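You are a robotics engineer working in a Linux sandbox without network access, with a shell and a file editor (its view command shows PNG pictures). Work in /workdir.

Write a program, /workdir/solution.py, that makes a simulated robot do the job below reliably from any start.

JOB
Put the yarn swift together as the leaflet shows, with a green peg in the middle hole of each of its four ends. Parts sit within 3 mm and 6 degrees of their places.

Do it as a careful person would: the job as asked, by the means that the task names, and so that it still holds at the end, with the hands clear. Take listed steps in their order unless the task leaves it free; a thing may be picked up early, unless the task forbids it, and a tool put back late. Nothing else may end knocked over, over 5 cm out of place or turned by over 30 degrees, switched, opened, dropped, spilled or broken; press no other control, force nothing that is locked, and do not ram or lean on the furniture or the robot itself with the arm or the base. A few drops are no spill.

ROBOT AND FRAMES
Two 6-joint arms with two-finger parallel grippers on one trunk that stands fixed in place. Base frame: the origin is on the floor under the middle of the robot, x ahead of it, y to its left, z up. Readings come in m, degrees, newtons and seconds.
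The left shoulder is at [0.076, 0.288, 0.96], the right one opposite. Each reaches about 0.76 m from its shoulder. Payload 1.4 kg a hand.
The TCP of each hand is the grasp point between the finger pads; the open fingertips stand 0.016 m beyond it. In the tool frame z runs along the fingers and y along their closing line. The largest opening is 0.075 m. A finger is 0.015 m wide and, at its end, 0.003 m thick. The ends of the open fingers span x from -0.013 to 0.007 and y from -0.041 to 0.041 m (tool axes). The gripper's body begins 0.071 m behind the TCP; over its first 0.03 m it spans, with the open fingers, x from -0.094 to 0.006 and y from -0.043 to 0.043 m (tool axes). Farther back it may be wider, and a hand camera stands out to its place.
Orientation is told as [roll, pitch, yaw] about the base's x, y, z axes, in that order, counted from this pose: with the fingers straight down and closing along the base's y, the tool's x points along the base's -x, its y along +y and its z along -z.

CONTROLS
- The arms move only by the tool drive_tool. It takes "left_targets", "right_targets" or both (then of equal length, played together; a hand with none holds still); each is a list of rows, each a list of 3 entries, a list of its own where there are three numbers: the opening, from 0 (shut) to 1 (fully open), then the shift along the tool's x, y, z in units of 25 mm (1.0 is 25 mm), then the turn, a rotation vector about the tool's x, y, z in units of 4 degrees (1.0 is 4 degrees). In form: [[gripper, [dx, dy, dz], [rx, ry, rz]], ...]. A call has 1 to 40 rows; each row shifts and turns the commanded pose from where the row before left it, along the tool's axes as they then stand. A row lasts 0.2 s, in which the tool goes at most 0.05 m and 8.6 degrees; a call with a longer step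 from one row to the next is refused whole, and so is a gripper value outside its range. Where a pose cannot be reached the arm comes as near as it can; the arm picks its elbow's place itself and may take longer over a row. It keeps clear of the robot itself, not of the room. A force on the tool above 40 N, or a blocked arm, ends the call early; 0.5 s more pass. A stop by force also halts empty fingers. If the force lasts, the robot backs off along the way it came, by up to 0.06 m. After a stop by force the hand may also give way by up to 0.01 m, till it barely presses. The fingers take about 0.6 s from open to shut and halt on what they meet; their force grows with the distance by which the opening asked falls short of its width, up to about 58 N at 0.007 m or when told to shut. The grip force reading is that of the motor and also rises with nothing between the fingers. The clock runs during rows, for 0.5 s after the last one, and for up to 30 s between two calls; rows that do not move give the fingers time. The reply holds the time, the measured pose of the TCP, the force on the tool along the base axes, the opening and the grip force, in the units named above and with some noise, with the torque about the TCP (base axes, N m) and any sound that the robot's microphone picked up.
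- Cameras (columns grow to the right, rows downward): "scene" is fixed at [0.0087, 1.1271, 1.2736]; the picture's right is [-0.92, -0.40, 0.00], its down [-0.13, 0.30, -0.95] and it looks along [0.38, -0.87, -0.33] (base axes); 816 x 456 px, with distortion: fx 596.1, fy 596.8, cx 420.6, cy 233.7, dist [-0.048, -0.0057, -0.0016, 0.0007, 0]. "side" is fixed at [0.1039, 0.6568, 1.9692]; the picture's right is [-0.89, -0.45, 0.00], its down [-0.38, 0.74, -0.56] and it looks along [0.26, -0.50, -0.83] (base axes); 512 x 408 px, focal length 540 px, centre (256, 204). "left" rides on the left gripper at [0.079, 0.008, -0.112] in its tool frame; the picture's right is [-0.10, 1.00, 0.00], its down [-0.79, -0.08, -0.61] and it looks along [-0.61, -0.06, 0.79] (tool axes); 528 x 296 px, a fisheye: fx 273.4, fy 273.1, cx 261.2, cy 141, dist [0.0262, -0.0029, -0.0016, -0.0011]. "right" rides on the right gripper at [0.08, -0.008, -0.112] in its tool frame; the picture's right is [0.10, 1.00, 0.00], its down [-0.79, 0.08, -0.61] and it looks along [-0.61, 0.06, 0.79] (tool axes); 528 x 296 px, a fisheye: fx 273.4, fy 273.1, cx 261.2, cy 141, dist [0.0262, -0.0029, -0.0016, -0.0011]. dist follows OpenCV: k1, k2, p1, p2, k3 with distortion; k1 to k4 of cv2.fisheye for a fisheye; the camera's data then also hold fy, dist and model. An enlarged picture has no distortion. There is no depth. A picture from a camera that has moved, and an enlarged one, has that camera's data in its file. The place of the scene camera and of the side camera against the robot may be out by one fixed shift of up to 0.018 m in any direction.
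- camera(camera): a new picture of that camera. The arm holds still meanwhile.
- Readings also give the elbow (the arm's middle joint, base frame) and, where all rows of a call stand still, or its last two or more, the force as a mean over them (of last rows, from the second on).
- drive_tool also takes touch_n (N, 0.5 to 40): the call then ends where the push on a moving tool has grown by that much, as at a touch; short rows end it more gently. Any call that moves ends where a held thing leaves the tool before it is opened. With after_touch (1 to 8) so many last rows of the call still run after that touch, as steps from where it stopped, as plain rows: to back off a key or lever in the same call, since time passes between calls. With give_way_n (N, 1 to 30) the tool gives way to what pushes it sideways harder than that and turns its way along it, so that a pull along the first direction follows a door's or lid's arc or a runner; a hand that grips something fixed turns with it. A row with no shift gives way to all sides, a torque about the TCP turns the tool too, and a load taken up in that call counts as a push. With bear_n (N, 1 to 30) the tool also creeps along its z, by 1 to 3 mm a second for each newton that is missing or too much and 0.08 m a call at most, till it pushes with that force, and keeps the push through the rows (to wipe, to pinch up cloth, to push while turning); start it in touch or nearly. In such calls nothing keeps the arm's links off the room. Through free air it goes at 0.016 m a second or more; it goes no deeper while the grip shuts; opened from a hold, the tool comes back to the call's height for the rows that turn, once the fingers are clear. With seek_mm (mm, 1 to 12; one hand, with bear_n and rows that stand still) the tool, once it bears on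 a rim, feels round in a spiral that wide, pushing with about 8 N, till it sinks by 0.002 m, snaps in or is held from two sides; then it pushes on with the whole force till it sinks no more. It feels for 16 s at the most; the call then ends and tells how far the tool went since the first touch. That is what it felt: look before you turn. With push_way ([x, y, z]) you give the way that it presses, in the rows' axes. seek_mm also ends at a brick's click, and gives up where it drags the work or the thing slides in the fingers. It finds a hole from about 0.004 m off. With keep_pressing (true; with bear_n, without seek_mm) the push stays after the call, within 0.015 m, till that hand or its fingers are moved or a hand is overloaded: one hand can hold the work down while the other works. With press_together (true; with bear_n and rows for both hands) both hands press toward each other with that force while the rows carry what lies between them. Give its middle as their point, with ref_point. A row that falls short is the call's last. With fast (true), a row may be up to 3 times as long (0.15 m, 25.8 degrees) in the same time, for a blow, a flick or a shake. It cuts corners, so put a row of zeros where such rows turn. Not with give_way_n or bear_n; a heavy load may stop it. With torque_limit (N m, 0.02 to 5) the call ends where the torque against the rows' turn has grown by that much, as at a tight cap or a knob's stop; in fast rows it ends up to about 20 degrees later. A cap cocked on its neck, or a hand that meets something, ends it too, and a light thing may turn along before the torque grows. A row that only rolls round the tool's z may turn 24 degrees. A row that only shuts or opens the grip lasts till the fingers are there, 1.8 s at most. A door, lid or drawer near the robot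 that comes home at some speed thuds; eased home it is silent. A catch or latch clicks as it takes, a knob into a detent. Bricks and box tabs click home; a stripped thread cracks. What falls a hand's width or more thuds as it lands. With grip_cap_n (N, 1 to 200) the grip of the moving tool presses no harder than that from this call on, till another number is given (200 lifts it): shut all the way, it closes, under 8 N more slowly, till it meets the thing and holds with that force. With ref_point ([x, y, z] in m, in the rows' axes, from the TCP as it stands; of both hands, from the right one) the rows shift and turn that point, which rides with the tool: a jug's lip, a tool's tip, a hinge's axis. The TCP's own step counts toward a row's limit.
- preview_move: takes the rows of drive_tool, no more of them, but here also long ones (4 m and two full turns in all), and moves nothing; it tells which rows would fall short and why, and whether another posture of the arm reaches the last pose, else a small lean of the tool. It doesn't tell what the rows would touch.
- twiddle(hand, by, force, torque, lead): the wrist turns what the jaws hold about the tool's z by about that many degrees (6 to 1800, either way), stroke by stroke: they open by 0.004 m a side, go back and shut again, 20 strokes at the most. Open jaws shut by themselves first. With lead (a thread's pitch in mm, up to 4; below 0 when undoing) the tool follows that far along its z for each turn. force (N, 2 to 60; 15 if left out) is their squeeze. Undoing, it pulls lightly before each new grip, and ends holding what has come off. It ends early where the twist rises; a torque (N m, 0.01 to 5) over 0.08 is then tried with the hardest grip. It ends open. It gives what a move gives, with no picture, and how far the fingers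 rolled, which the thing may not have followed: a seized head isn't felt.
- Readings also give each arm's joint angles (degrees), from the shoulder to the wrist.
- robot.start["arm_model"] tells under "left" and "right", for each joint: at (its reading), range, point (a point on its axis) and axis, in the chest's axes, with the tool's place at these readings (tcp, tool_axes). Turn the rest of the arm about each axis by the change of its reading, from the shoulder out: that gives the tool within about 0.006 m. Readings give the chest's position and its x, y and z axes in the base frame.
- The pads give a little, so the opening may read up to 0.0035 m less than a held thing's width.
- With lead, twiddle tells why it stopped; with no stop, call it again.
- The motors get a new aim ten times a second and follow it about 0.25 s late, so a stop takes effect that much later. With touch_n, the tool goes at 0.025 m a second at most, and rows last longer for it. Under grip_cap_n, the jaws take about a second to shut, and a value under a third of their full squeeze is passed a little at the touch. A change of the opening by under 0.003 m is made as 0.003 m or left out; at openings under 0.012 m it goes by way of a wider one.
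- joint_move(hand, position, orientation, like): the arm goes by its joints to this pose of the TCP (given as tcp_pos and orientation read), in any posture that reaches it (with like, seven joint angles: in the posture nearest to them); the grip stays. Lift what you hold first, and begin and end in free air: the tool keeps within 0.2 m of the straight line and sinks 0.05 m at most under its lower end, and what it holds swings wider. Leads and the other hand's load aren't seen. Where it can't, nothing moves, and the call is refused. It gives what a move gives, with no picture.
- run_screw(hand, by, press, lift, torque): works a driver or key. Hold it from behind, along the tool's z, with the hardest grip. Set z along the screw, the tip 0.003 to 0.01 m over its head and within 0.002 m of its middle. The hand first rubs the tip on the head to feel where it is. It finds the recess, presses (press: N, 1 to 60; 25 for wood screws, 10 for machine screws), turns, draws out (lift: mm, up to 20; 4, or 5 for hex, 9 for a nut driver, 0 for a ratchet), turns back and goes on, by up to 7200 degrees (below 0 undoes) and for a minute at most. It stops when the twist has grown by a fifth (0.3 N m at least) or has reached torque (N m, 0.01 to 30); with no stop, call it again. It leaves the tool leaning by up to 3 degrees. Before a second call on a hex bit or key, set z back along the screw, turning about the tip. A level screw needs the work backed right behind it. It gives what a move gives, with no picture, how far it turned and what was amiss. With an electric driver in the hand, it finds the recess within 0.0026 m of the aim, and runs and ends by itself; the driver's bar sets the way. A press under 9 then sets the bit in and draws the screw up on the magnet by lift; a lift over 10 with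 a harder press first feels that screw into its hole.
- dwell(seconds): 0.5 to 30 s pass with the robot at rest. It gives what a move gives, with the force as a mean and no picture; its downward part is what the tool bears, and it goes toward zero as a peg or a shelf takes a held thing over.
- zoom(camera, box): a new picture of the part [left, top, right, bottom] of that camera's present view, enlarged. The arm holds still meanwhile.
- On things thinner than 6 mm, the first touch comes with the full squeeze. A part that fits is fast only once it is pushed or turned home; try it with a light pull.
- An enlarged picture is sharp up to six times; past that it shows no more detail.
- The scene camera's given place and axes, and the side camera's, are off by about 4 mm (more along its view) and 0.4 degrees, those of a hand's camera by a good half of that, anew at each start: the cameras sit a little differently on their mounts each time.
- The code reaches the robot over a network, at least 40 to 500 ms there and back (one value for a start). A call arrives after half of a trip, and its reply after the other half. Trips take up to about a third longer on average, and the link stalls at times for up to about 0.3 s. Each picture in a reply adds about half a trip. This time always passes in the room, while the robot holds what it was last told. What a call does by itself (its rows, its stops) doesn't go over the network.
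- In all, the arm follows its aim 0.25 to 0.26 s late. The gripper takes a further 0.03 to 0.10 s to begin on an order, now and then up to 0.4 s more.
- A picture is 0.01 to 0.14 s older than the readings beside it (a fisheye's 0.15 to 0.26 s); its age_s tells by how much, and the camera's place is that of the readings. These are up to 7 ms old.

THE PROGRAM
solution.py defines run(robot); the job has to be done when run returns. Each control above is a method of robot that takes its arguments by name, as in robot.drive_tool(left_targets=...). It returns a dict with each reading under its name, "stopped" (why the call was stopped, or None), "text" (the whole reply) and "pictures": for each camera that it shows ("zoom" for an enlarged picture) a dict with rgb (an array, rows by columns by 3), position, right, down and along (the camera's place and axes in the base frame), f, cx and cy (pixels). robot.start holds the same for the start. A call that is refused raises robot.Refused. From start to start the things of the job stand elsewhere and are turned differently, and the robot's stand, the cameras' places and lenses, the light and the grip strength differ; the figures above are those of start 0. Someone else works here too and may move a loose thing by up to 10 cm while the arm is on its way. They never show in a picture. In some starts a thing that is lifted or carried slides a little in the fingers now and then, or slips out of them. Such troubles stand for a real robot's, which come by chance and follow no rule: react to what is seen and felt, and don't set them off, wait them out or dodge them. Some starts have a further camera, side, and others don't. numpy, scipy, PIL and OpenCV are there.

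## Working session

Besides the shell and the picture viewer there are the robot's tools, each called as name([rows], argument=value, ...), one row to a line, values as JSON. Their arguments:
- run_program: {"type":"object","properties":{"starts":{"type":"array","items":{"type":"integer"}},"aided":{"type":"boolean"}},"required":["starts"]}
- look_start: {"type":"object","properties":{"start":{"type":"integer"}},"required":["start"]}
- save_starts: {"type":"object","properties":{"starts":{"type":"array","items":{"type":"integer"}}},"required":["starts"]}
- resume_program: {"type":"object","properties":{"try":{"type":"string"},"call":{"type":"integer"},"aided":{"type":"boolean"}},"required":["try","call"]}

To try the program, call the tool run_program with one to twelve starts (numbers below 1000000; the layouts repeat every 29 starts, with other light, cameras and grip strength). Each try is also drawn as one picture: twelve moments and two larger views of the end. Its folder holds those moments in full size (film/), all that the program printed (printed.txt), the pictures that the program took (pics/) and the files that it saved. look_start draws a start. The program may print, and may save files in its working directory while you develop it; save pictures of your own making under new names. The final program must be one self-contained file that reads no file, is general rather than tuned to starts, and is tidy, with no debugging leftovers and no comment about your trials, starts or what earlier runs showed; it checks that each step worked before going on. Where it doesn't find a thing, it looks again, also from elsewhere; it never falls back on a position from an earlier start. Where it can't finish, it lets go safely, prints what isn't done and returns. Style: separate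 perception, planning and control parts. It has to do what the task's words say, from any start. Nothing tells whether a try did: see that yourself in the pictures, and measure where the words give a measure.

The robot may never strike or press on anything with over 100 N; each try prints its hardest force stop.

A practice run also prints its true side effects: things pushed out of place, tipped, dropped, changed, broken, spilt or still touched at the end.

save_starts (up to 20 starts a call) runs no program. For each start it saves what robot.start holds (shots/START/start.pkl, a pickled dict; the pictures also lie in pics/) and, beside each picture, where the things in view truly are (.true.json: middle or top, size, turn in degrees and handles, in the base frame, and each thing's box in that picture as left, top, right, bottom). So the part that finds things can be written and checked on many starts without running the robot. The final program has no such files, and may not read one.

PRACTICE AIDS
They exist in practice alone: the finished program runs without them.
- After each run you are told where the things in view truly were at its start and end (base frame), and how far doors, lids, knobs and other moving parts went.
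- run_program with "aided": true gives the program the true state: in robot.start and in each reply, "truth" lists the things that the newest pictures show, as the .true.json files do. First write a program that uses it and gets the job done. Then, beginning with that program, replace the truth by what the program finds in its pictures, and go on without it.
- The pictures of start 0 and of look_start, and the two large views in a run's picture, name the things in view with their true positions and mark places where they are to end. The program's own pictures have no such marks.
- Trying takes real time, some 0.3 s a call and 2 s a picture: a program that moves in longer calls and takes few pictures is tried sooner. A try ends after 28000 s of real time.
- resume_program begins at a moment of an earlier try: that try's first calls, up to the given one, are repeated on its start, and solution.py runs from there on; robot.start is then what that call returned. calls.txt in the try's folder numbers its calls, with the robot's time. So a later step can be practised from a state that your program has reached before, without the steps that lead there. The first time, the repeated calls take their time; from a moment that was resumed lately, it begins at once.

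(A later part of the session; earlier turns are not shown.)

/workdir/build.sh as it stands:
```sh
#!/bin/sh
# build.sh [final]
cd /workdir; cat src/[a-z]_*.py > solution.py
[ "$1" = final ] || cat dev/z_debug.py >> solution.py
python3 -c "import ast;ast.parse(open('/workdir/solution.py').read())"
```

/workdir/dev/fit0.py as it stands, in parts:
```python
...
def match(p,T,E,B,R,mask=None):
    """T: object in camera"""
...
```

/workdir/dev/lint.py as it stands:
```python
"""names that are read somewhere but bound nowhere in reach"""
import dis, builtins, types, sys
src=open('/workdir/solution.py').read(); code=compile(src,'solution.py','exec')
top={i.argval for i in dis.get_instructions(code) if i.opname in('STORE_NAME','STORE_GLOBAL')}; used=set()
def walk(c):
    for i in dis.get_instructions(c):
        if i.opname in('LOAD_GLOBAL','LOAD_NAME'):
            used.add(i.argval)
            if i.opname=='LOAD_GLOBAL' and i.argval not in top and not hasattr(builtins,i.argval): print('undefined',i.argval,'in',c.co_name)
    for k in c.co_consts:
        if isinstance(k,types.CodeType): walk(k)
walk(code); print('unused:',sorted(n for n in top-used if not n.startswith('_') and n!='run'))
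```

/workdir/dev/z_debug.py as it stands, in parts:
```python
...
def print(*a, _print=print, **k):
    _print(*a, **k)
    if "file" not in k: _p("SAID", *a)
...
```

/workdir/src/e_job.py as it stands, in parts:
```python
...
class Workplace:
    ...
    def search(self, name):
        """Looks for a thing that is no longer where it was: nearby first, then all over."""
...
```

resume_program(try="runs/055_start130", call=174, aided=true)

```text
start 130: the program ran to its end; ended at 746 s after 282 calls; force stops 0; side effects: none; picture: runs/057_start130/film.png
truly, at the start (base frame, m): swift base middle [0.497, 0.041, 0.77], turned -12.0 degrees; dark cross foot middle [0.495, 0.349, 0.763], turned 2.0 degrees; bearing disc middle [0.669, -0.235, 0.752], turned -48.0 degrees; swift arm middle [0.492, 0.429, 0.763], turned 2.0 degrees; swift arm middle [0.489, 0.509, 0.763], turned 2.0 degrees; green yarn peg middle [0.41, -0.138, 0.798], turned -92.0 degrees; green yarn peg middle [0.407, -0.238, 0.798], turned -92.0 degrees; green yarn peg middle [0.51, -0.141, 0.798], turned -92.0 degrees; green yarn peg middle [0.507, -0.241, 0.798], turned -92.0 degrees; swift peg board middle [0.508, -0.201, 0.752], turned -92.0 degrees; swift bar board middle [0.492, 0.429, 0.747], turned -88.0 degrees
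truly, at the end (base frame, m): swift base middle [0.437, 0.047, 0.77], turned -45.0 degrees; dark cross foot middle [0.437, 0.047, 0.749], turned 45.0 degrees; bearing disc middle [0.437, 0.047, 0.764], turned 54.0 degrees; swift arm middle [0.437, 0.047, 0.779], turned -44.0 degrees; swift arm middle [0.437, 0.047, 0.779], turned 46.0 degrees; green yarn peg middle [0.511, 0.122, 0.822], turned -59.0 degrees; green yarn peg middle [0.512, -0.026, 0.822], turned -71.0 degrees; green yarn peg middle [0.362, 0.12, 0.822], turned -58.0 degrees; green yarn peg middle [0.365, -0.029, 0.822], turned -58.0 degrees; closet door middle [0.377, -0.616, 1.056], slid to 0.88 (shut 0.0, open 0.88); swift bar board middle [0.492, 0.429, 0.747], turned -88.0 degrees; swift peg board middle [0.506, -0.202, 0.752], turned -92.0 degrees
truly, parts that move: closet door slides from 0 (shut) to 880 (open) mm: 880 at the start, 880 to 880 on the way, 880 at the end
The yarn swift is together.
```

```bash
cd /workdir; python3 - <<'EOF'
import re
L=open('/workdir/runs/057_start130/trace.txt').read().split('\n'); on=False; out=''
for l in L:
    if l.startswith('   > plug_in'): on=True; out='\nPLUG '
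    elif on and (l.startswith('   >') or l.startswith('SAID')): on=False; print(out)
    elif on:
        m=re.match(r'  #(\d+) .* h(-?[\d.]+) m\[(\S+) .* above(-?[\d.]+)',l)
        if m: out+='%s/%s/%.1f'%(m[2],m[3],float(m[2])-float(m[4]))
        m=re.search(r'lag\[(\S+) (\S+) (\S+)\]',l)
        if m: out+='(%s) '%m[3]
        if 'sound_out' in l or 'press' in l: out+=' <'+l.strip()[:50]+'> '
EOF
```

```text
PLUG 48.7/-4.3/0.1(1.8) 26.8/-1.8/0.0(1.4) 21.1/-2.6/-0.1(1.3) 20.8/-2.1/-0.1(1.4) 20.5/-1.1/-0.1(1.6) 20.1/-2.9/-0.1(2.5) 16.8/-3.1/0.2(3.4) 17.0/-2.2/1.0(0.9) 17.0/-2.2/1.4(1.2) 16.4/-1.2/0.7(1.1) 15.9/-0.6/1.5(-0.6) 15.9/-0.5/2.5(-0.4) 13.5/-0.5/-0.2(1.0) 10.2/0.2/-0.1(1.7) 7.9/-0.0/0.1(1.1) 4.4/-0.2/0.0(1.5) 3.7/-0.2/0.0

PLUG 39.3/0.6/0.038.9/3.0/-0.2(-0.9) 19.4/2.3/-0.2(0.8) 16.9/2.9/0.2(1.2) 16.9/3.3/0.3(-1.2) 16.9/4.0/-0.3(-1.2) 16.9/3.4/-0.3(-1.2) 17.0/2.9/-0.3(-1.0) 16.9/2.1/2.0(-1.7) 16.9/2.1/0.9(-1.5) 16.9/2.2/1.2(-1.3) 16.8/2.2/-0.2(-2.5) 16.9/2.2/2.1(-2.8) 16.9/2.2/1.8(-2.6) 17.8/0.9/-0.4 <sound_out [1.6 1.8] droop [0.0] [0.1 -2.2 1.6][-0.> 17.8/1.0/-0.5(1.2) 16.3/0.3/-0.4(0.4) 15.3/-0.3/-0.3(0.5) 14.3/-0.1/-0.2(0.4) 11.6/-0.5/-0.2(0.2) 7.4/-0.5/-0.2(1.6) 5.3/0.0/-0.2(0.6) 3.2/-0.3/-0.2(-0.4) 0.9/-2.2/-0.3

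PLUG 47.1/3.6/0.1(-1.9) 20.1/1.7/0.2(0.4) 16.9/3.5/0.3(-0.1) 17.2/3.6/0.1(-1.2) 16.6/3.7/0.3(-1.4) 17.5/2.8/0.1(-2.3) 16.8/2.9/0.2(-3.0) 16.5/3.1/0.5(-5.9) 16.5/3.4/0.6(-5.7) 21.2/2.6/0.2 <sound_out [2.4 0.6] droop [0.2] [-0.4 -2.1 2.4][0.> 21.1/2.7/0.1(-2.0) 16.7/-0.4/0.3(-0.2) 17.4/0.1/0.2(1.0) 20.7/1.7/0.1(-1.3) 18.4/0.9/0.2(-1.2) 15.9/0.6/0.2(-1.0) 14.5/0.5/0.3(-0.4) 13.9/0.6/0.3(-0.5) 10.1/0.1/0.2(0.1) 7.6/0.5/0.1(-0.6) 5.3/0.6/0.3(-1.0) 0.1/-0.0/0.2

PLUG 43.7/-1.0/-0.4(-0.7) 26.3/-3.0/-0.4(-1.5) 22.1/-3.1/-0.1(-1.5) 21.9/-1.6/-0.3(-1.5) 21.2/-2.5/-0.3(-0.6) 22.1/-2.1/-0.1(-0.9) 22.9/-2.9/-0.2(-1.9) 18.0/-2.1/-0.3(-1.1) 16.6/-2.8/0.0(-2.5) 16.6/-2.8/0.2(-5.4) 16.6/-2.7/0.1(-5.4) 24.1/-3.9/-0.3 <sound_out [-3.5 0.2] droop [0.0] [2.7 -0.5 -3.5][-> 24.1/-3.9/-0.3(-0.8) 16.6/-2.4/-0.2(1.1) 19.3/1.4/-0.2(0.3) 19.3/0.4/0.0(-0.2) 18.3/0.5/-0.2(-0.6) 15.6/-0.1/-0.2(-0.7) 13.9/0.1/-0.2(-0.1) 11.4/0.3/-0.2(-0.5) 8.0/0.2/-0.2(-0.2) 4.3/0.0/-0.2(0.5) 2.7/0.2/-0.2(-0.7) 0.4/0.3/-0.1
```

```bash
cd /workdir; ls; ls src dev | head -150; wc -l src/*.py; ./build.sh; python3 dev/lint.py
```

```text
bak
build.sh
dev
pics
runs
shots
solution.py
src
start0
summ.py
dev:
a.txt
b.txt
bench1.py
bench2.py
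bench_lib.py
bias.py
c2.py
calib.pkl
chain.py
chainv.py
col.py
common.py
crop.py
drives.pkl
e1.py
e10.py
e2.py
e3.py
e4.py
e5.py
e6.py
e7.py
e8.py
e9.py
ed.py
err.pkl
fit0.py
fr.py
fr2.py
hover.pkl
kin0.py
lib0.py
lint.py
m1.png
m2.png
m3.png
mont.py
p_friction.py
p_noise.py
p_release.py
pg.py
pg2.py
play.py
play2.py
play3.py
play4.py
play5.py
plot.py
rat.py
relook.py
relook_old.py
replay.py
resume.py
slam.py
sm.py
sv.py
sv2.py
t1.py
t10.py
t2.py
t20.py
t21.py
t22.py
t23.py
t24.py
t25.py
t3.py
t30.py
t31.py
t4.py
t40.py
t41.py
t42.py
t43.py
t44.py
t45.py
t46.py
t5.py
t50.py
t51.py
t52.py
t53.py
t54.py
t55.py
t56.py
t57.py
t6.py
t60.py
t61.py
t62.py
t63.py
t64.py
t65.py
t66.py
t67.py
t68.py
t69.py
t7.py
t70.py
t71.py
t72.py
t73.py
t74.py
t75.py
t76.py
t76_new.txt
t76_old.txt
t77.py
t78.py
t79.py
t8.py
t80.py
t81.py
t82.py
t83.py
t84.py
t85.py
t86.py
t87.py
t88.py
t89.py
t9.py
t90.py
t91.py
tr.sh
tru.py
truecam.py
x1.py
x2.py
x3.py
x4.py
x5.py
x6.py
x7.py
x_base.py
x_calib.py
xrun.sh
z_debug.py
zo.py

src:
a_geometry.py
b_perception.py
c_planning.py
d_control.py
e_job.py
   438 src/a_geometry.py
   811 src/b_perception.py
   329 src/c_planning.py
   160 src/d_control.py
   731 src/e_job.py
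  2469 total
unused: []
```

```bash
cd /workdir; cat src/a_geometry.py
```

```text
"""Builds the yarn swift: base, cross foot, bearing disc, two arms, four pegs.

Every part is located by fitting its edge model to a hand camera's picture. The part in
the hand and the place where it belongs are measured in the same picture, so the arm's own
errors drop out. Lengths are in metres, angles in degrees unless a name says otherwise.
"""
import contextlib
import copy
import functools
import itertools
from dataclasses import dataclass, field, replace

import cv2
import numpy as np
from scipy.linalg import block_diag
from scipy.spatial.distance import cdist
from scipy.spatial.transform import Rotation

# ======================================================================================
# Geometry
# ======================================================================================

UP = np.array([0.0, 0.0, 1.0])
FINGERS_DOWN = np.diag([-1.0, 1.0, -1.0])


def rigid(rotation=np.eye(3), position=(0.0, 0.0, 0.0)):
    pose = np.eye(4)
    pose[:3, :3], pose[:3, 3] = rotation, position
    return pose


def inverse(pose):
    return np.linalg.inv(pose)


def carry(pose, points):
    """The points, given in the pose's frame, in the frame that the pose is given in."""
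    return np.asarray(points, float) @ pose[:3, :3].T + pose[:3, 3]


def shift(x=0.0, y=0.0, z=0.0):
    return rigid(position=(x, y, z))


def turn(axis, degrees):
    vector = np.zeros(3)
    vector["xyz".index(axis)] = np.radians(degrees)
    return rigid(cv2.Rodrigues(vector)[0])


def twist(vector):
    """The pose made of a shift (first three entries) and a rotation vector in radians."""
    return rigid(cv2.Rodrigues(np.asarray(vector[3:], float))[0], vector[:3])


def untwist(pose):
    return np.r_[pose[:3, 3], Rotation.from_matrix(pose[:3, :3]).as_rotvec()]


def swayed(pivot, vector):
    """The motion that shifts the pivot and turns about it, along the room's axes."""
    return shift(*pivot) @ twist(vector) @ shift(*-pivot)


def sway_between(first, second):
    return np.r_[second[:3, 3] - first[:3, 3], untwist(second @ inverse(first))[3:]]


def level(x, y, z, yaw=0.0):
    return shift(x, y, z) @ turn("z", yaw)


def raised(pose, height):
    return shift(z=height) @ pose


def pointing(tilt):
    """A tool frame whose fingers lean from straight down toward +x by tilt."""
    return turn("y", -tilt) @ rigid(FINGERS_DOWN)


def yaw_of(pose):
    return np.degrees(np.arctan2(pose[1, 0], pose[0, 0]))


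def lean_of(pose):
    """The angle between the pose's z axis and the vertical, either way up."""
    return np.degrees(np.arccos(min(1.0, abs(pose[2, 2]))))


def wrap(angle, period=360.0):
    return (angle + period / 2) % period - period / 2


def unit(vectors):
    vectors = np.asarray(vectors, float)
    return vectors / (np.linalg.norm(vectors, axis=-1, keepdims=True) + 1e-12)


def apart(first, second):
    """Distance and angle between two poses."""
    step = untwist(inverse(first) @ second)
    return np.linalg.norm(step[:3]), np.degrees(np.linalg.norm(step[3:]))


def spread(xy, z, lean, yaw):
    """Standard deviations of a pose, from millimetres and degrees."""
    return np.r_[np.r_[np.ones(2) * xy, z] / 1000, np.radians(np.r_[np.ones(2) * lean, yaw])]


# ======================================================================================
# The robot
# ======================================================================================

ARM_ROOT = {"left": np.array([0.06, 0.3, 0.96]), "right": np.array([0.06, -0.3, 0.96])}
SHOULDER_OUT, UPPER_ARM, FOREARM, WRIST_DROP = 0.02, 0.264, (0.245, 0.06), 0.074
TCP_FROM_WRIST = np.array([-0.044, 0.0, -0.1662])
CAMERA_PLACE = np.array([0.079, 0.0, -0.112])   # in the tool frame
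JOINT_RANGE = np.array([[-140, 140], [-48, 118], [16, 175], [-88, 88], [-88, 88], [-118, 118]])
JOINT_STIFFNESS = np.array([160, 160, 160, 30, 30, 30])     # newton metres a radian
JOINT_PLAY = np.array([0.08, 0.33, 0.13, 0.1, 0.12, 0.06])  # by which friction makes a joint trail its aim
LEAST_SLACK = 0.005     # an arm that is any nearer to being stretched strays far from its readings
FULL_OPENING = 0.075


def links(side, joints):
    """The poses of forearm, wrist and tool at these joint angles: swing, shoulder, elbow, pitch, roll, twist."""
    swing, shoulder, elbow, pitch, roll, spin = joints
    forearm = (level(*ARM_ROOT[side], swing) @ shift(SHOULDER_OUT) @ turn("y", shoulder)
               @ shift(z=UPPER_ARM) @ turn("y", elbow - 90))
    wrist = forearm @ shift(FOREARM[0], 0, FOREARM[1]) @ turn("y", pitch - 90) @ shift(z=-WRIST_DROP)
    return forearm, wrist, wrist @ turn("x", roll) @ turn("z", spin) @ rigid(FINGERS_DOWN, TCP_FROM_WRIST)


def forward(side, joints):
    return links(side, joints)[-1]


def joints_of(side, poses, least_slack=0.0):
    """Joint angles for one or many tool poses, and the slack: how far each is from a stretched arm."""
    hand = poses[..., :3, :3] @ FINGERS_DOWN
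    wrist = poses[..., :3, 3] - hand @ TCP_FROM_WRIST - ARM_ROOT[side]
    swing = np.arctan2(wrist[..., 1], wrist[..., 0])
    c, s = np.cos(swing), np.sin(swing)
    outward = c[..., None] * hand[..., 0, :] + s[..., None] * hand[..., 1, :]
    across = c[..., None] * hand[..., 1, :] - s[..., None] * hand[..., 0, :]
    slope = np.arctan2(outward[..., 2], hand[..., 2, 2])
    roll = np.arcsin(np.clip(-across[..., 2], -1, 1))
    spin = np.arctan2(across[..., 0], across[..., 1])
    out = np.hypot(wrist[..., 0], wrist[..., 1]) - SHOULDER_OUT + WRIST_DROP * np.sin(slope)
    up = wrist[..., 2] + WRIST_DROP * np.cos(slope)
    forearm = np.hypot(*FOREARM)
    slack = UPPER_ARM + forearm - np.hypot(out, up)
    span = UPPER_ARM + forearm - np.maximum(slack, least_slack)
    bend = np.arccos(np.clip((span**2 - UPPER_ARM**2 - forearm**2) / (2 * UPPER_ARM * forearm), -1, 1))
    shoulder = np.arctan2(out, up) - np.arctan2(forearm * np.sin(bend), UPPER_ARM + forearm * np.cos(bend))
    elbow = bend + np.arctan2(FOREARM[1], FOREARM[0])
    joints = np.stack([swing, shoulder, elbow, np.pi + slope - shoulder - elbow, roll, spin], axis=-1)
    return np.degrees(joints), slack


# Balls that enclose the forearm, the wrist and the hand, in their frames: x, y, z and radius in millimetres.
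ARM_BALLS = [[(0, 0, 60, 88), (90, 0, 65, 50), (165, 0, 68, 42), (250, 0, 60, 52)],
             [(0, 0, 14, 40), (73, 0, 9, 42)],
             [(-44, 0, -140, 40), (-70, 40, -85, 35), (-70, -40, -85, 35), (-5, 0, -15, 45), (75, 0, -115, 25)]]


def arm_balls(side, poses):
    """Centres and radii of balls that enclose an arm with its tool at each of these poses."""
    return np.concatenate([np.c_[carry(link, balls[:, :3]), balls[:, 3]]
                           for joints in joints_of(side, poses)[0]
                           for link, balls in zip(links(side, joints), (np.array(part) / 1000 for part in ARM_BALLS))])


def balls_gap(first, second):
    return (cdist(first[:, :3], second[:, :3]) - first[:, 3:] - second[:, 3]).min()


class ArmModel:
    """An arm's kinematics and its errors (degrees and millimetres), as far as its camera has revealed them.

    Joint offsets and shifts of tool and base last; a small sway of the tool comes and goes with the posture.
    """
    OFFSETS, TOOL, BASE, SWAY = slice(0, 6), slice(6, 9), slice(9, 12), slice(12, 18)

    def __init__(self, side):
        self.side, self.errors = side, np.zeros(18)

    def _parts(self, errors):
        sway = twist(errors[self.SWAY] * spread(1, 1, 1, 1))
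        return errors[self.OFFSETS], shift(*errors[self.TOOL] / 1000), sway[:3, :3], sway[:3, 3] + errors[self.BASE] / 1000

    def true_pose(self, read, change=0.0):
        offsets, tool, rotation, displacement = self._parts(self.errors + change)
        pose = forward(self.side, joints_of(self.side, read)[0] + offsets) @ tool
        return rigid(rotation @ pose[:3, :3], pose[:3, 3] + displacement)

    def read_joints(self, poses):
        offsets, tool, rotation, displacement = self._parts(self.errors)
        poses = np.array(poses)
        poses[..., :3, :3], poses[..., :3, 3] = rotation.T @ poses[..., :3, :3], poses[..., :3, 3] - displacement
        joints, slack = joints_of(self.side, poses @ inverse(tool))
        return joints - offsets, slack

    def read_pose(self, pose):
        """The reading at which the tool comes nearest to the pose, with the arm not quite stretched."""
        read = forward(self.side, self.read_joints(pose)[0])
        return forward(self.side, joints_of(self.side, read, LEAST_SLACK)[0])

    def joint_errors(self, read):
        """By how much the true joint angles differ from their readings at this pose."""
        return joints_of(self.side, self.true_pose(read))[0] - joints_of(self.side, read)[0]

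    def margin(self, poses):
        """The room left at each pose, true or as read: degrees to a joint's stop, or millimetres of stretch."""
        joints, slack = (np.array(both) for both in zip(self.read_joints(poses), joints_of(self.side, poses)))
        room = np.minimum(joints - JOINT_RANGE[:, 0], JOINT_RANGE[:, 1] - joints)
        return np.minimum(room.min(axis=-1), 1000 * slack).min(axis=0)

    def sensitivity(self, read):
        """How the tool's true pose changes with each of the errors."""
        pose, steps = self.true_pose(read), np.eye(len(self.errors))
        return np.array([sway_between(pose, self.true_pose(read, 0.01 * step)) / 0.01 for step in steps]).T


# A finger's cross-sections along the tool's z: (z, rear x, front x, thickness).
FINGER_SECTIONS = [(0.016, -0.013, 0.005, 0.003), (0.0, -0.022, 0.006, 0.007),
                   (-0.02, -0.036, 0.006, 0.014), (-0.058, -0.08, 0.006, 0.029),
                   (-0.075, -0.094, 0.006, 0.029)]
PALM = ((-0.094, -0.048, -0.2), (0.006, 0.048, -0.064))


def corners(low, high):
    return np.array(list(itertools.product(*zip(low, high))), float)


def gripper_hulls(opening):
    """Convex pieces of the gripper in the tool frame, each as its corner points."""
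    hulls = [corners(*PALM)]
    for sign in (-1, 1):
        rings = [[(x, sign * (opening / 2 + y), z) for x in (rear, front) for y in (0, thick)]
                 for z, rear, front, thick in FINGER_SECTIONS]
        hulls += [np.array(a + b) for a, b in zip(rings, rings[1:])]
    return hulls


def gripper_points(opening):
    """Points on the fingers, and on the palm, wrist and camera, in the tool frame."""
    z, rear, front, thick = np.array(FINGER_SECTIONS[::-1]).T
    fingers = [(x, sign * (opening / 2 + y), height)
               for height in np.arange(0.016, -0.07, -0.006) for sign in (-1, 1)
               for x in np.linspace(np.interp(height, z, rear), np.interp(height, z, front), 5)
               for y in (0, np.interp(height, z, thick))]
    palm = itertools.product(np.linspace(-0.094, 0.006, 7), np.linspace(-0.048, 0.048, 7),
                             np.linspace(-0.27, -0.064, 10))
    camera = itertools.product(np.linspace(0.02, 0.096, 6), (-0.022, 0, 0.022), (-0.128, -0.112, -0.096))
    return np.array(fingers), np.array(list(palm) + list(camera))


# ======================================================================================
# The parts
# ======================================================================================

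TABLE = 0.74
BAR_WIDTH, BAR_HEIGHT, NOTCH_WIDTH, NOTCH_BEVEL = 0.034, 0.018, 0.0346, 0.0015
FOOT_LENGTH, ARM_LENGTH = 0.24, 0.32
BORE_RADIUS, HOLE_RADIUS, HOLE_OFFSETS = 0.0053, 0.005, (0.07, 0.105, 0.14)
PIN_RADIUS, PIN_TOP, PIN_BEVEL = 0.005, 0.051, 0.002
DISC_RADIUS, DISC_HEIGHT, DISC_BEVEL = 0.024, 0.012, 0.001
PEG_RADIUS, PEG_LENGTH, TENON_RADIUS, TENON_LENGTH = 0.0079, 0.085, 0.0048, 0.017
BOARD_SIZE, RAIL_TOP, SOCKET_TOP = (0.33, 0.25, 0.006), 0.014, 0.024

WOOD, DARK, GREEN, SHADED, WHITE, SLATE, STEEL = range(7)
EDGE = np.dtype([("point", float, 3), ("tangent", float, 3), ("face", float, 3),
                 ("other_face", float, 3), ("colour", int), ("hole", bool), ("kind", int)])


def edge_samples(points, tangents, face, other_face, colour, hole=False):
    """Points along an edge between two faces; edges between like faces are of one kind."""
    samples = np.zeros(len(points), EDGE)
    for name, value in zip(EDGE.names, (points, tangents, face, other_face, colour, hole)):
        samples[name] = value
    samples["kind"] = hash((colour, *np.round(np.r_[samples["face"][0], samples["other_face"][0]], 2)))
    return samples


def straight_edge(start, end, face, other_face, colour, spacing=0.002):
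    start, run = np.asarray(start, float), np.subtract(end, start)
    count = max(1, round(np.linalg.norm(run) / spacing))
    shares = (np.arange(count)[:, None] + 0.5) / count
    return edge_samples(start + shares * run, unit(run), face, other_face, colour)


def round_edge(centre, radius, face, other_face, colour, hole=False):
    """A circle about z; each of its two faces is given as (radial, axial) normal."""
    count = int(np.clip(radius / (0.00015 if colour in (GREEN, SHADED) else 0.00025), 20, 72))
    angles = (np.arange(count) + 0.5) * 2 * np.pi / count
    radial = np.c_[np.cos(angles), np.sin(angles), 0 * angles]
    normals = [unit(out * radial + up * UP) for out, up in (face, other_face)]
    return edge_samples(centre + radius * radial, np.cross(UP, radial), *normals, colour, hole)


def hole_rims(x, radius, bottom, top, colour):
    return [round_edge((x, 0, z), radius, (0, way), (-1, 0), colour, hole=True)
            for z, way in ((bottom, -1), (top, 1))]


@dataclass(eq=False)
class Shape:
    """Sharp edges, and the solids (boxes, and cylinders about z) that a part is made of."""
    colour: int
    edges: np.ndarray
    boxes: list = field(default_factory=list)        # (low corner, high corner)
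    cylinders: list = field(default_factory=list)    # (radius, bottom, top, colour)

    def bounds(self):
        return self.edges["point"].min(axis=0), self.edges["point"].max(axis=0)

    def outline(self, eye):
        """The edges, with the lines at which the cylinders curve out of sight."""
        pieces, distance = [self.edges], np.hypot(eye[0], eye[1])
        toward = unit([eye[0], eye[1], 0.0])
        for (radius, bottom, top, colour), sign in itertools.product(self.cylinders, (-1, 1)):
            if distance > radius:
                share = radius / distance
                out = share * toward + sign * np.sqrt(1 - share**2) * np.cross(UP, toward)
                pieces.append(straight_edge(radius * out + bottom * UP, radius * out + top * UP,
                                            unit(out + 0.2 * toward), unit(out - 0.2 * toward),
                                            colour, spacing=0.001))
        return np.concatenate(pieces)

    def distance(self, points):
        """How far each point is from the part; below zero inside it."""
        gaps = [np.maximum(low - points, points - high) for low, high in self.boxes]
        gaps += [np.c_[np.hypot(points[:, 0], points[:, 1]) - radius,
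                       np.maximum(bottom - points[:, 2], points[:, 2] - top)]
                 for radius, bottom, top, _ in self.cylinders]
        return np.min([np.linalg.norm(np.maximum(gap, 0), axis=1) + np.minimum(gap.max(axis=1), 0)
                       for gap in gaps], axis=0)

    def hides(self, points, eye):
        """Whether the sight line from each point to the eye passes through the part."""
        rays = eye - points
        rays[abs(rays) < 1e-9] = 1e-9
        hidden = np.zeros(len(points), bool)
        for low, high in self.boxes:
            a, b = (low - points) / rays, (high - points) / rays
            enter, leave = np.minimum(a, b).max(axis=1), np.maximum(a, b).min(axis=1)
            hidden |= (leave > np.maximum(enter, 0)) & (enter < 1)
        for radius, bottom, top, _ in self.cylinders:
            square = (rays[:, :2]**2).sum(axis=1)
            middle = -(points[:, :2] * rays[:, :2]).sum(axis=1) / square
            half = middle**2 - ((points[:, :2]**2).sum(axis=1) - radius**2) / square
            root = np.sqrt(np.maximum(half, 0))
            a, b = (bottom - points[:, 2]) / rays[:, 2], (top - points[:, 2]) / rays[:, 2]
            enter = np.maximum(middle - root, np.minimum(a, b))
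            leave = np.minimum(middle + root, np.maximum(a, b))
            hidden |= (half > 0) & (leave > np.maximum(enter, 0)) & (enter < 1)
        return hidden


def bar_shape(length, colour, notch_up, holes=(), pin=False):
    """A bar along x with a half-lap notch; the origin is the middle of the notch's floor."""
    w, h, n, b = BAR_WIDTH / 2, BAR_HEIGHT / 2, NOTCH_WIDTH / 2, NOTCH_BEVEL
    way, end = (1 if notch_up else -1), length / 2
    half = [(end, -h), (end, h), (n + b, h), (n, h - b), (n, 0)]
    profile = np.array([(x, 0, way * z) for x, z in half + [(-x, z) for x, z in half[::-1]]])
    runs = np.roll(profile, -1, axis=0) - profile
    normals = way * unit(np.cross((0, 1, 0), runs))
    edges, side = [], np.array([0, w, 0])
    for i, (point, run, normal) in enumerate(zip(profile, runs, normals)):
        edges += [straight_edge(point + s * side, point + run + s * side, normal, (0, s, 0), colour)
                  for s in (-1, 1)]
        if point[2] != 0:
            edges.append(straight_edge(point - side, point + side, normals[i - 1], normal, colour))
    for x in holes:
        edges += hole_rims(x, HOLE_RADIUS, -h, h, colour) + hole_rims(-x, HOLE_RADIUS, -h, h, colour)
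    cylinders = []
    if pin:
        cylinders = [(PIN_RADIUS, 0.0, PIN_TOP - PIN_BEVEL, STEEL)]
        edges += [round_edge((0, 0, PIN_TOP - PIN_BEVEL), PIN_RADIUS, (1, 1), (1, 0), STEEL),
                  round_edge((0, 0, PIN_TOP), PIN_RADIUS - PIN_BEVEL, (0, 1), (1, 1), STEEL)]
    else:
        edges += hole_rims(0.0, BORE_RADIUS, *sorted((0.0, -way * h)), colour)
    blocks = [(-end, end, -h, 0), (n + b, end, 0, h), (-end, -n - b, 0, h),
              (n, n + b, 0, h - b), (-n - b, -n, 0, h - b)]
    boxes = [(np.array([x0, -w, min(way * z0, way * z1)]), np.array([x1, w, max(way * z0, way * z1)]))
             for x0, x1, z0, z1 in blocks]
    return Shape(colour, np.concatenate(edges), boxes, cylinders)


def disc_shape():
    """The bearing disc about z; the origin is its middle."""
    h, b, edges = DISC_HEIGHT / 2, DISC_BEVEL, []
    for way in (-1, 1):
        edges += [round_edge((0, 0, way * h), DISC_RADIUS - b, (0, way), (1, way), WHITE),
                  round_edge((0, 0, way * (h - b)), DISC_RADIUS, (1, way), (1, 0), WHITE),
                  round_edge((0, 0, way * (h - b)), BORE_RADIUS, (0, way), (-1, 0), WHITE, hole=True)]
    return Shape(WHITE, np.concatenate(edges), cylinders=[(DISC_RADIUS, b - h, h - b, WHITE)])


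def peg_shape(tenon):
    """A peg along z; the origin is the middle of its shoulder, with the tenon below."""
    b, tip, top = 0.001, 0.0015, SHADED if tenon else GREEN     # a peg in the hand has its top in the shade
    edges = [round_edge((0, 0, PEG_LENGTH), PEG_RADIUS - b, (0, 1), (1, 1), top),
             round_edge((0, 0, PEG_LENGTH - b), PEG_RADIUS, (1, 1), (1, 0), top),
             round_edge((0, 0, 0), PEG_RADIUS, (0, -1), (1, 0), GREEN)]
    cylinders = [(PEG_RADIUS, 0.0, PEG_LENGTH - b, GREEN)]
    if tenon:
        edges += [round_edge((0, 0, tip - TENON_LENGTH), TENON_RADIUS, (1, -1), (1, 0), WOOD),
                  round_edge((0, 0, -TENON_LENGTH), TENON_RADIUS - tip, (0, -1), (1, -1), WOOD)]
        cylinders.append((TENON_RADIUS, tip - TENON_LENGTH, 0.0, WOOD))
    return Shape(GREEN, np.concatenate(edges), cylinders=cylinders)


def board_shape():
    """The slate-coloured top of a parts board; the origin is its middle."""
    x, y = BOARD_SIZE[0] / 2, BOARD_SIZE[1] / 2
    ring = np.array([(x, y, 0), (-x, y, 0), (-x, -y, 0), (x, -y, 0)])
    edges = [straight_edge(a, b, UP, unit(0.1 * unit(a + b) - UP), SLATE, spacing=0.005)
             for a, b in zip(ring, np.roll(ring, -1, axis=0))]
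    return Shape(SLATE, np.concatenate(edges), [(np.array([-x, -y, -BOARD_SIZE[2]]), np.array([x, y, -0.001]))])


BASE = bar_shape(FOOT_LENGTH, DARK, True, pin=True)
FOOT = bar_shape(FOOT_LENGTH, DARK, False)
LOWER_ARM = bar_shape(ARM_LENGTH, WOOD, True, HOLE_OFFSETS)
UPPER_ARM_BAR = bar_shape(ARM_LENGTH, WOOD, False, HOLE_OFFSETS)
DISC, BOARD = disc_shape(), board_shape()
PEG, SEATED_PEG = peg_shape(tenon=True), peg_shape(tenon=False)
LYING = turn("y", 90)   # lays a peg on its side, with its top toward +x
SOCKET = Shape(SLATE, SEATED_PEG.edges, cylinders=[(0.01, BOARD_SIZE[2] - SOCKET_TOP, 0.0, SLATE)])
HAND = Shape(SLATE, SEATED_PEG.edges, [np.array(box) for box in (
    PALM, ((0.0, -0.022, -0.128), (0.096, 0.022, -0.096)), ((-0.04, -0.02, -0.064), (0.006, 0.02, 0.016)))])
PEGS_SWEEP = Shape(GREEN, SEATED_PEG.edges, cylinders=[(HOLE_OFFSETS[1] + PEG_RADIUS, 0.0, PEG_LENGTH, GREEN)])
```

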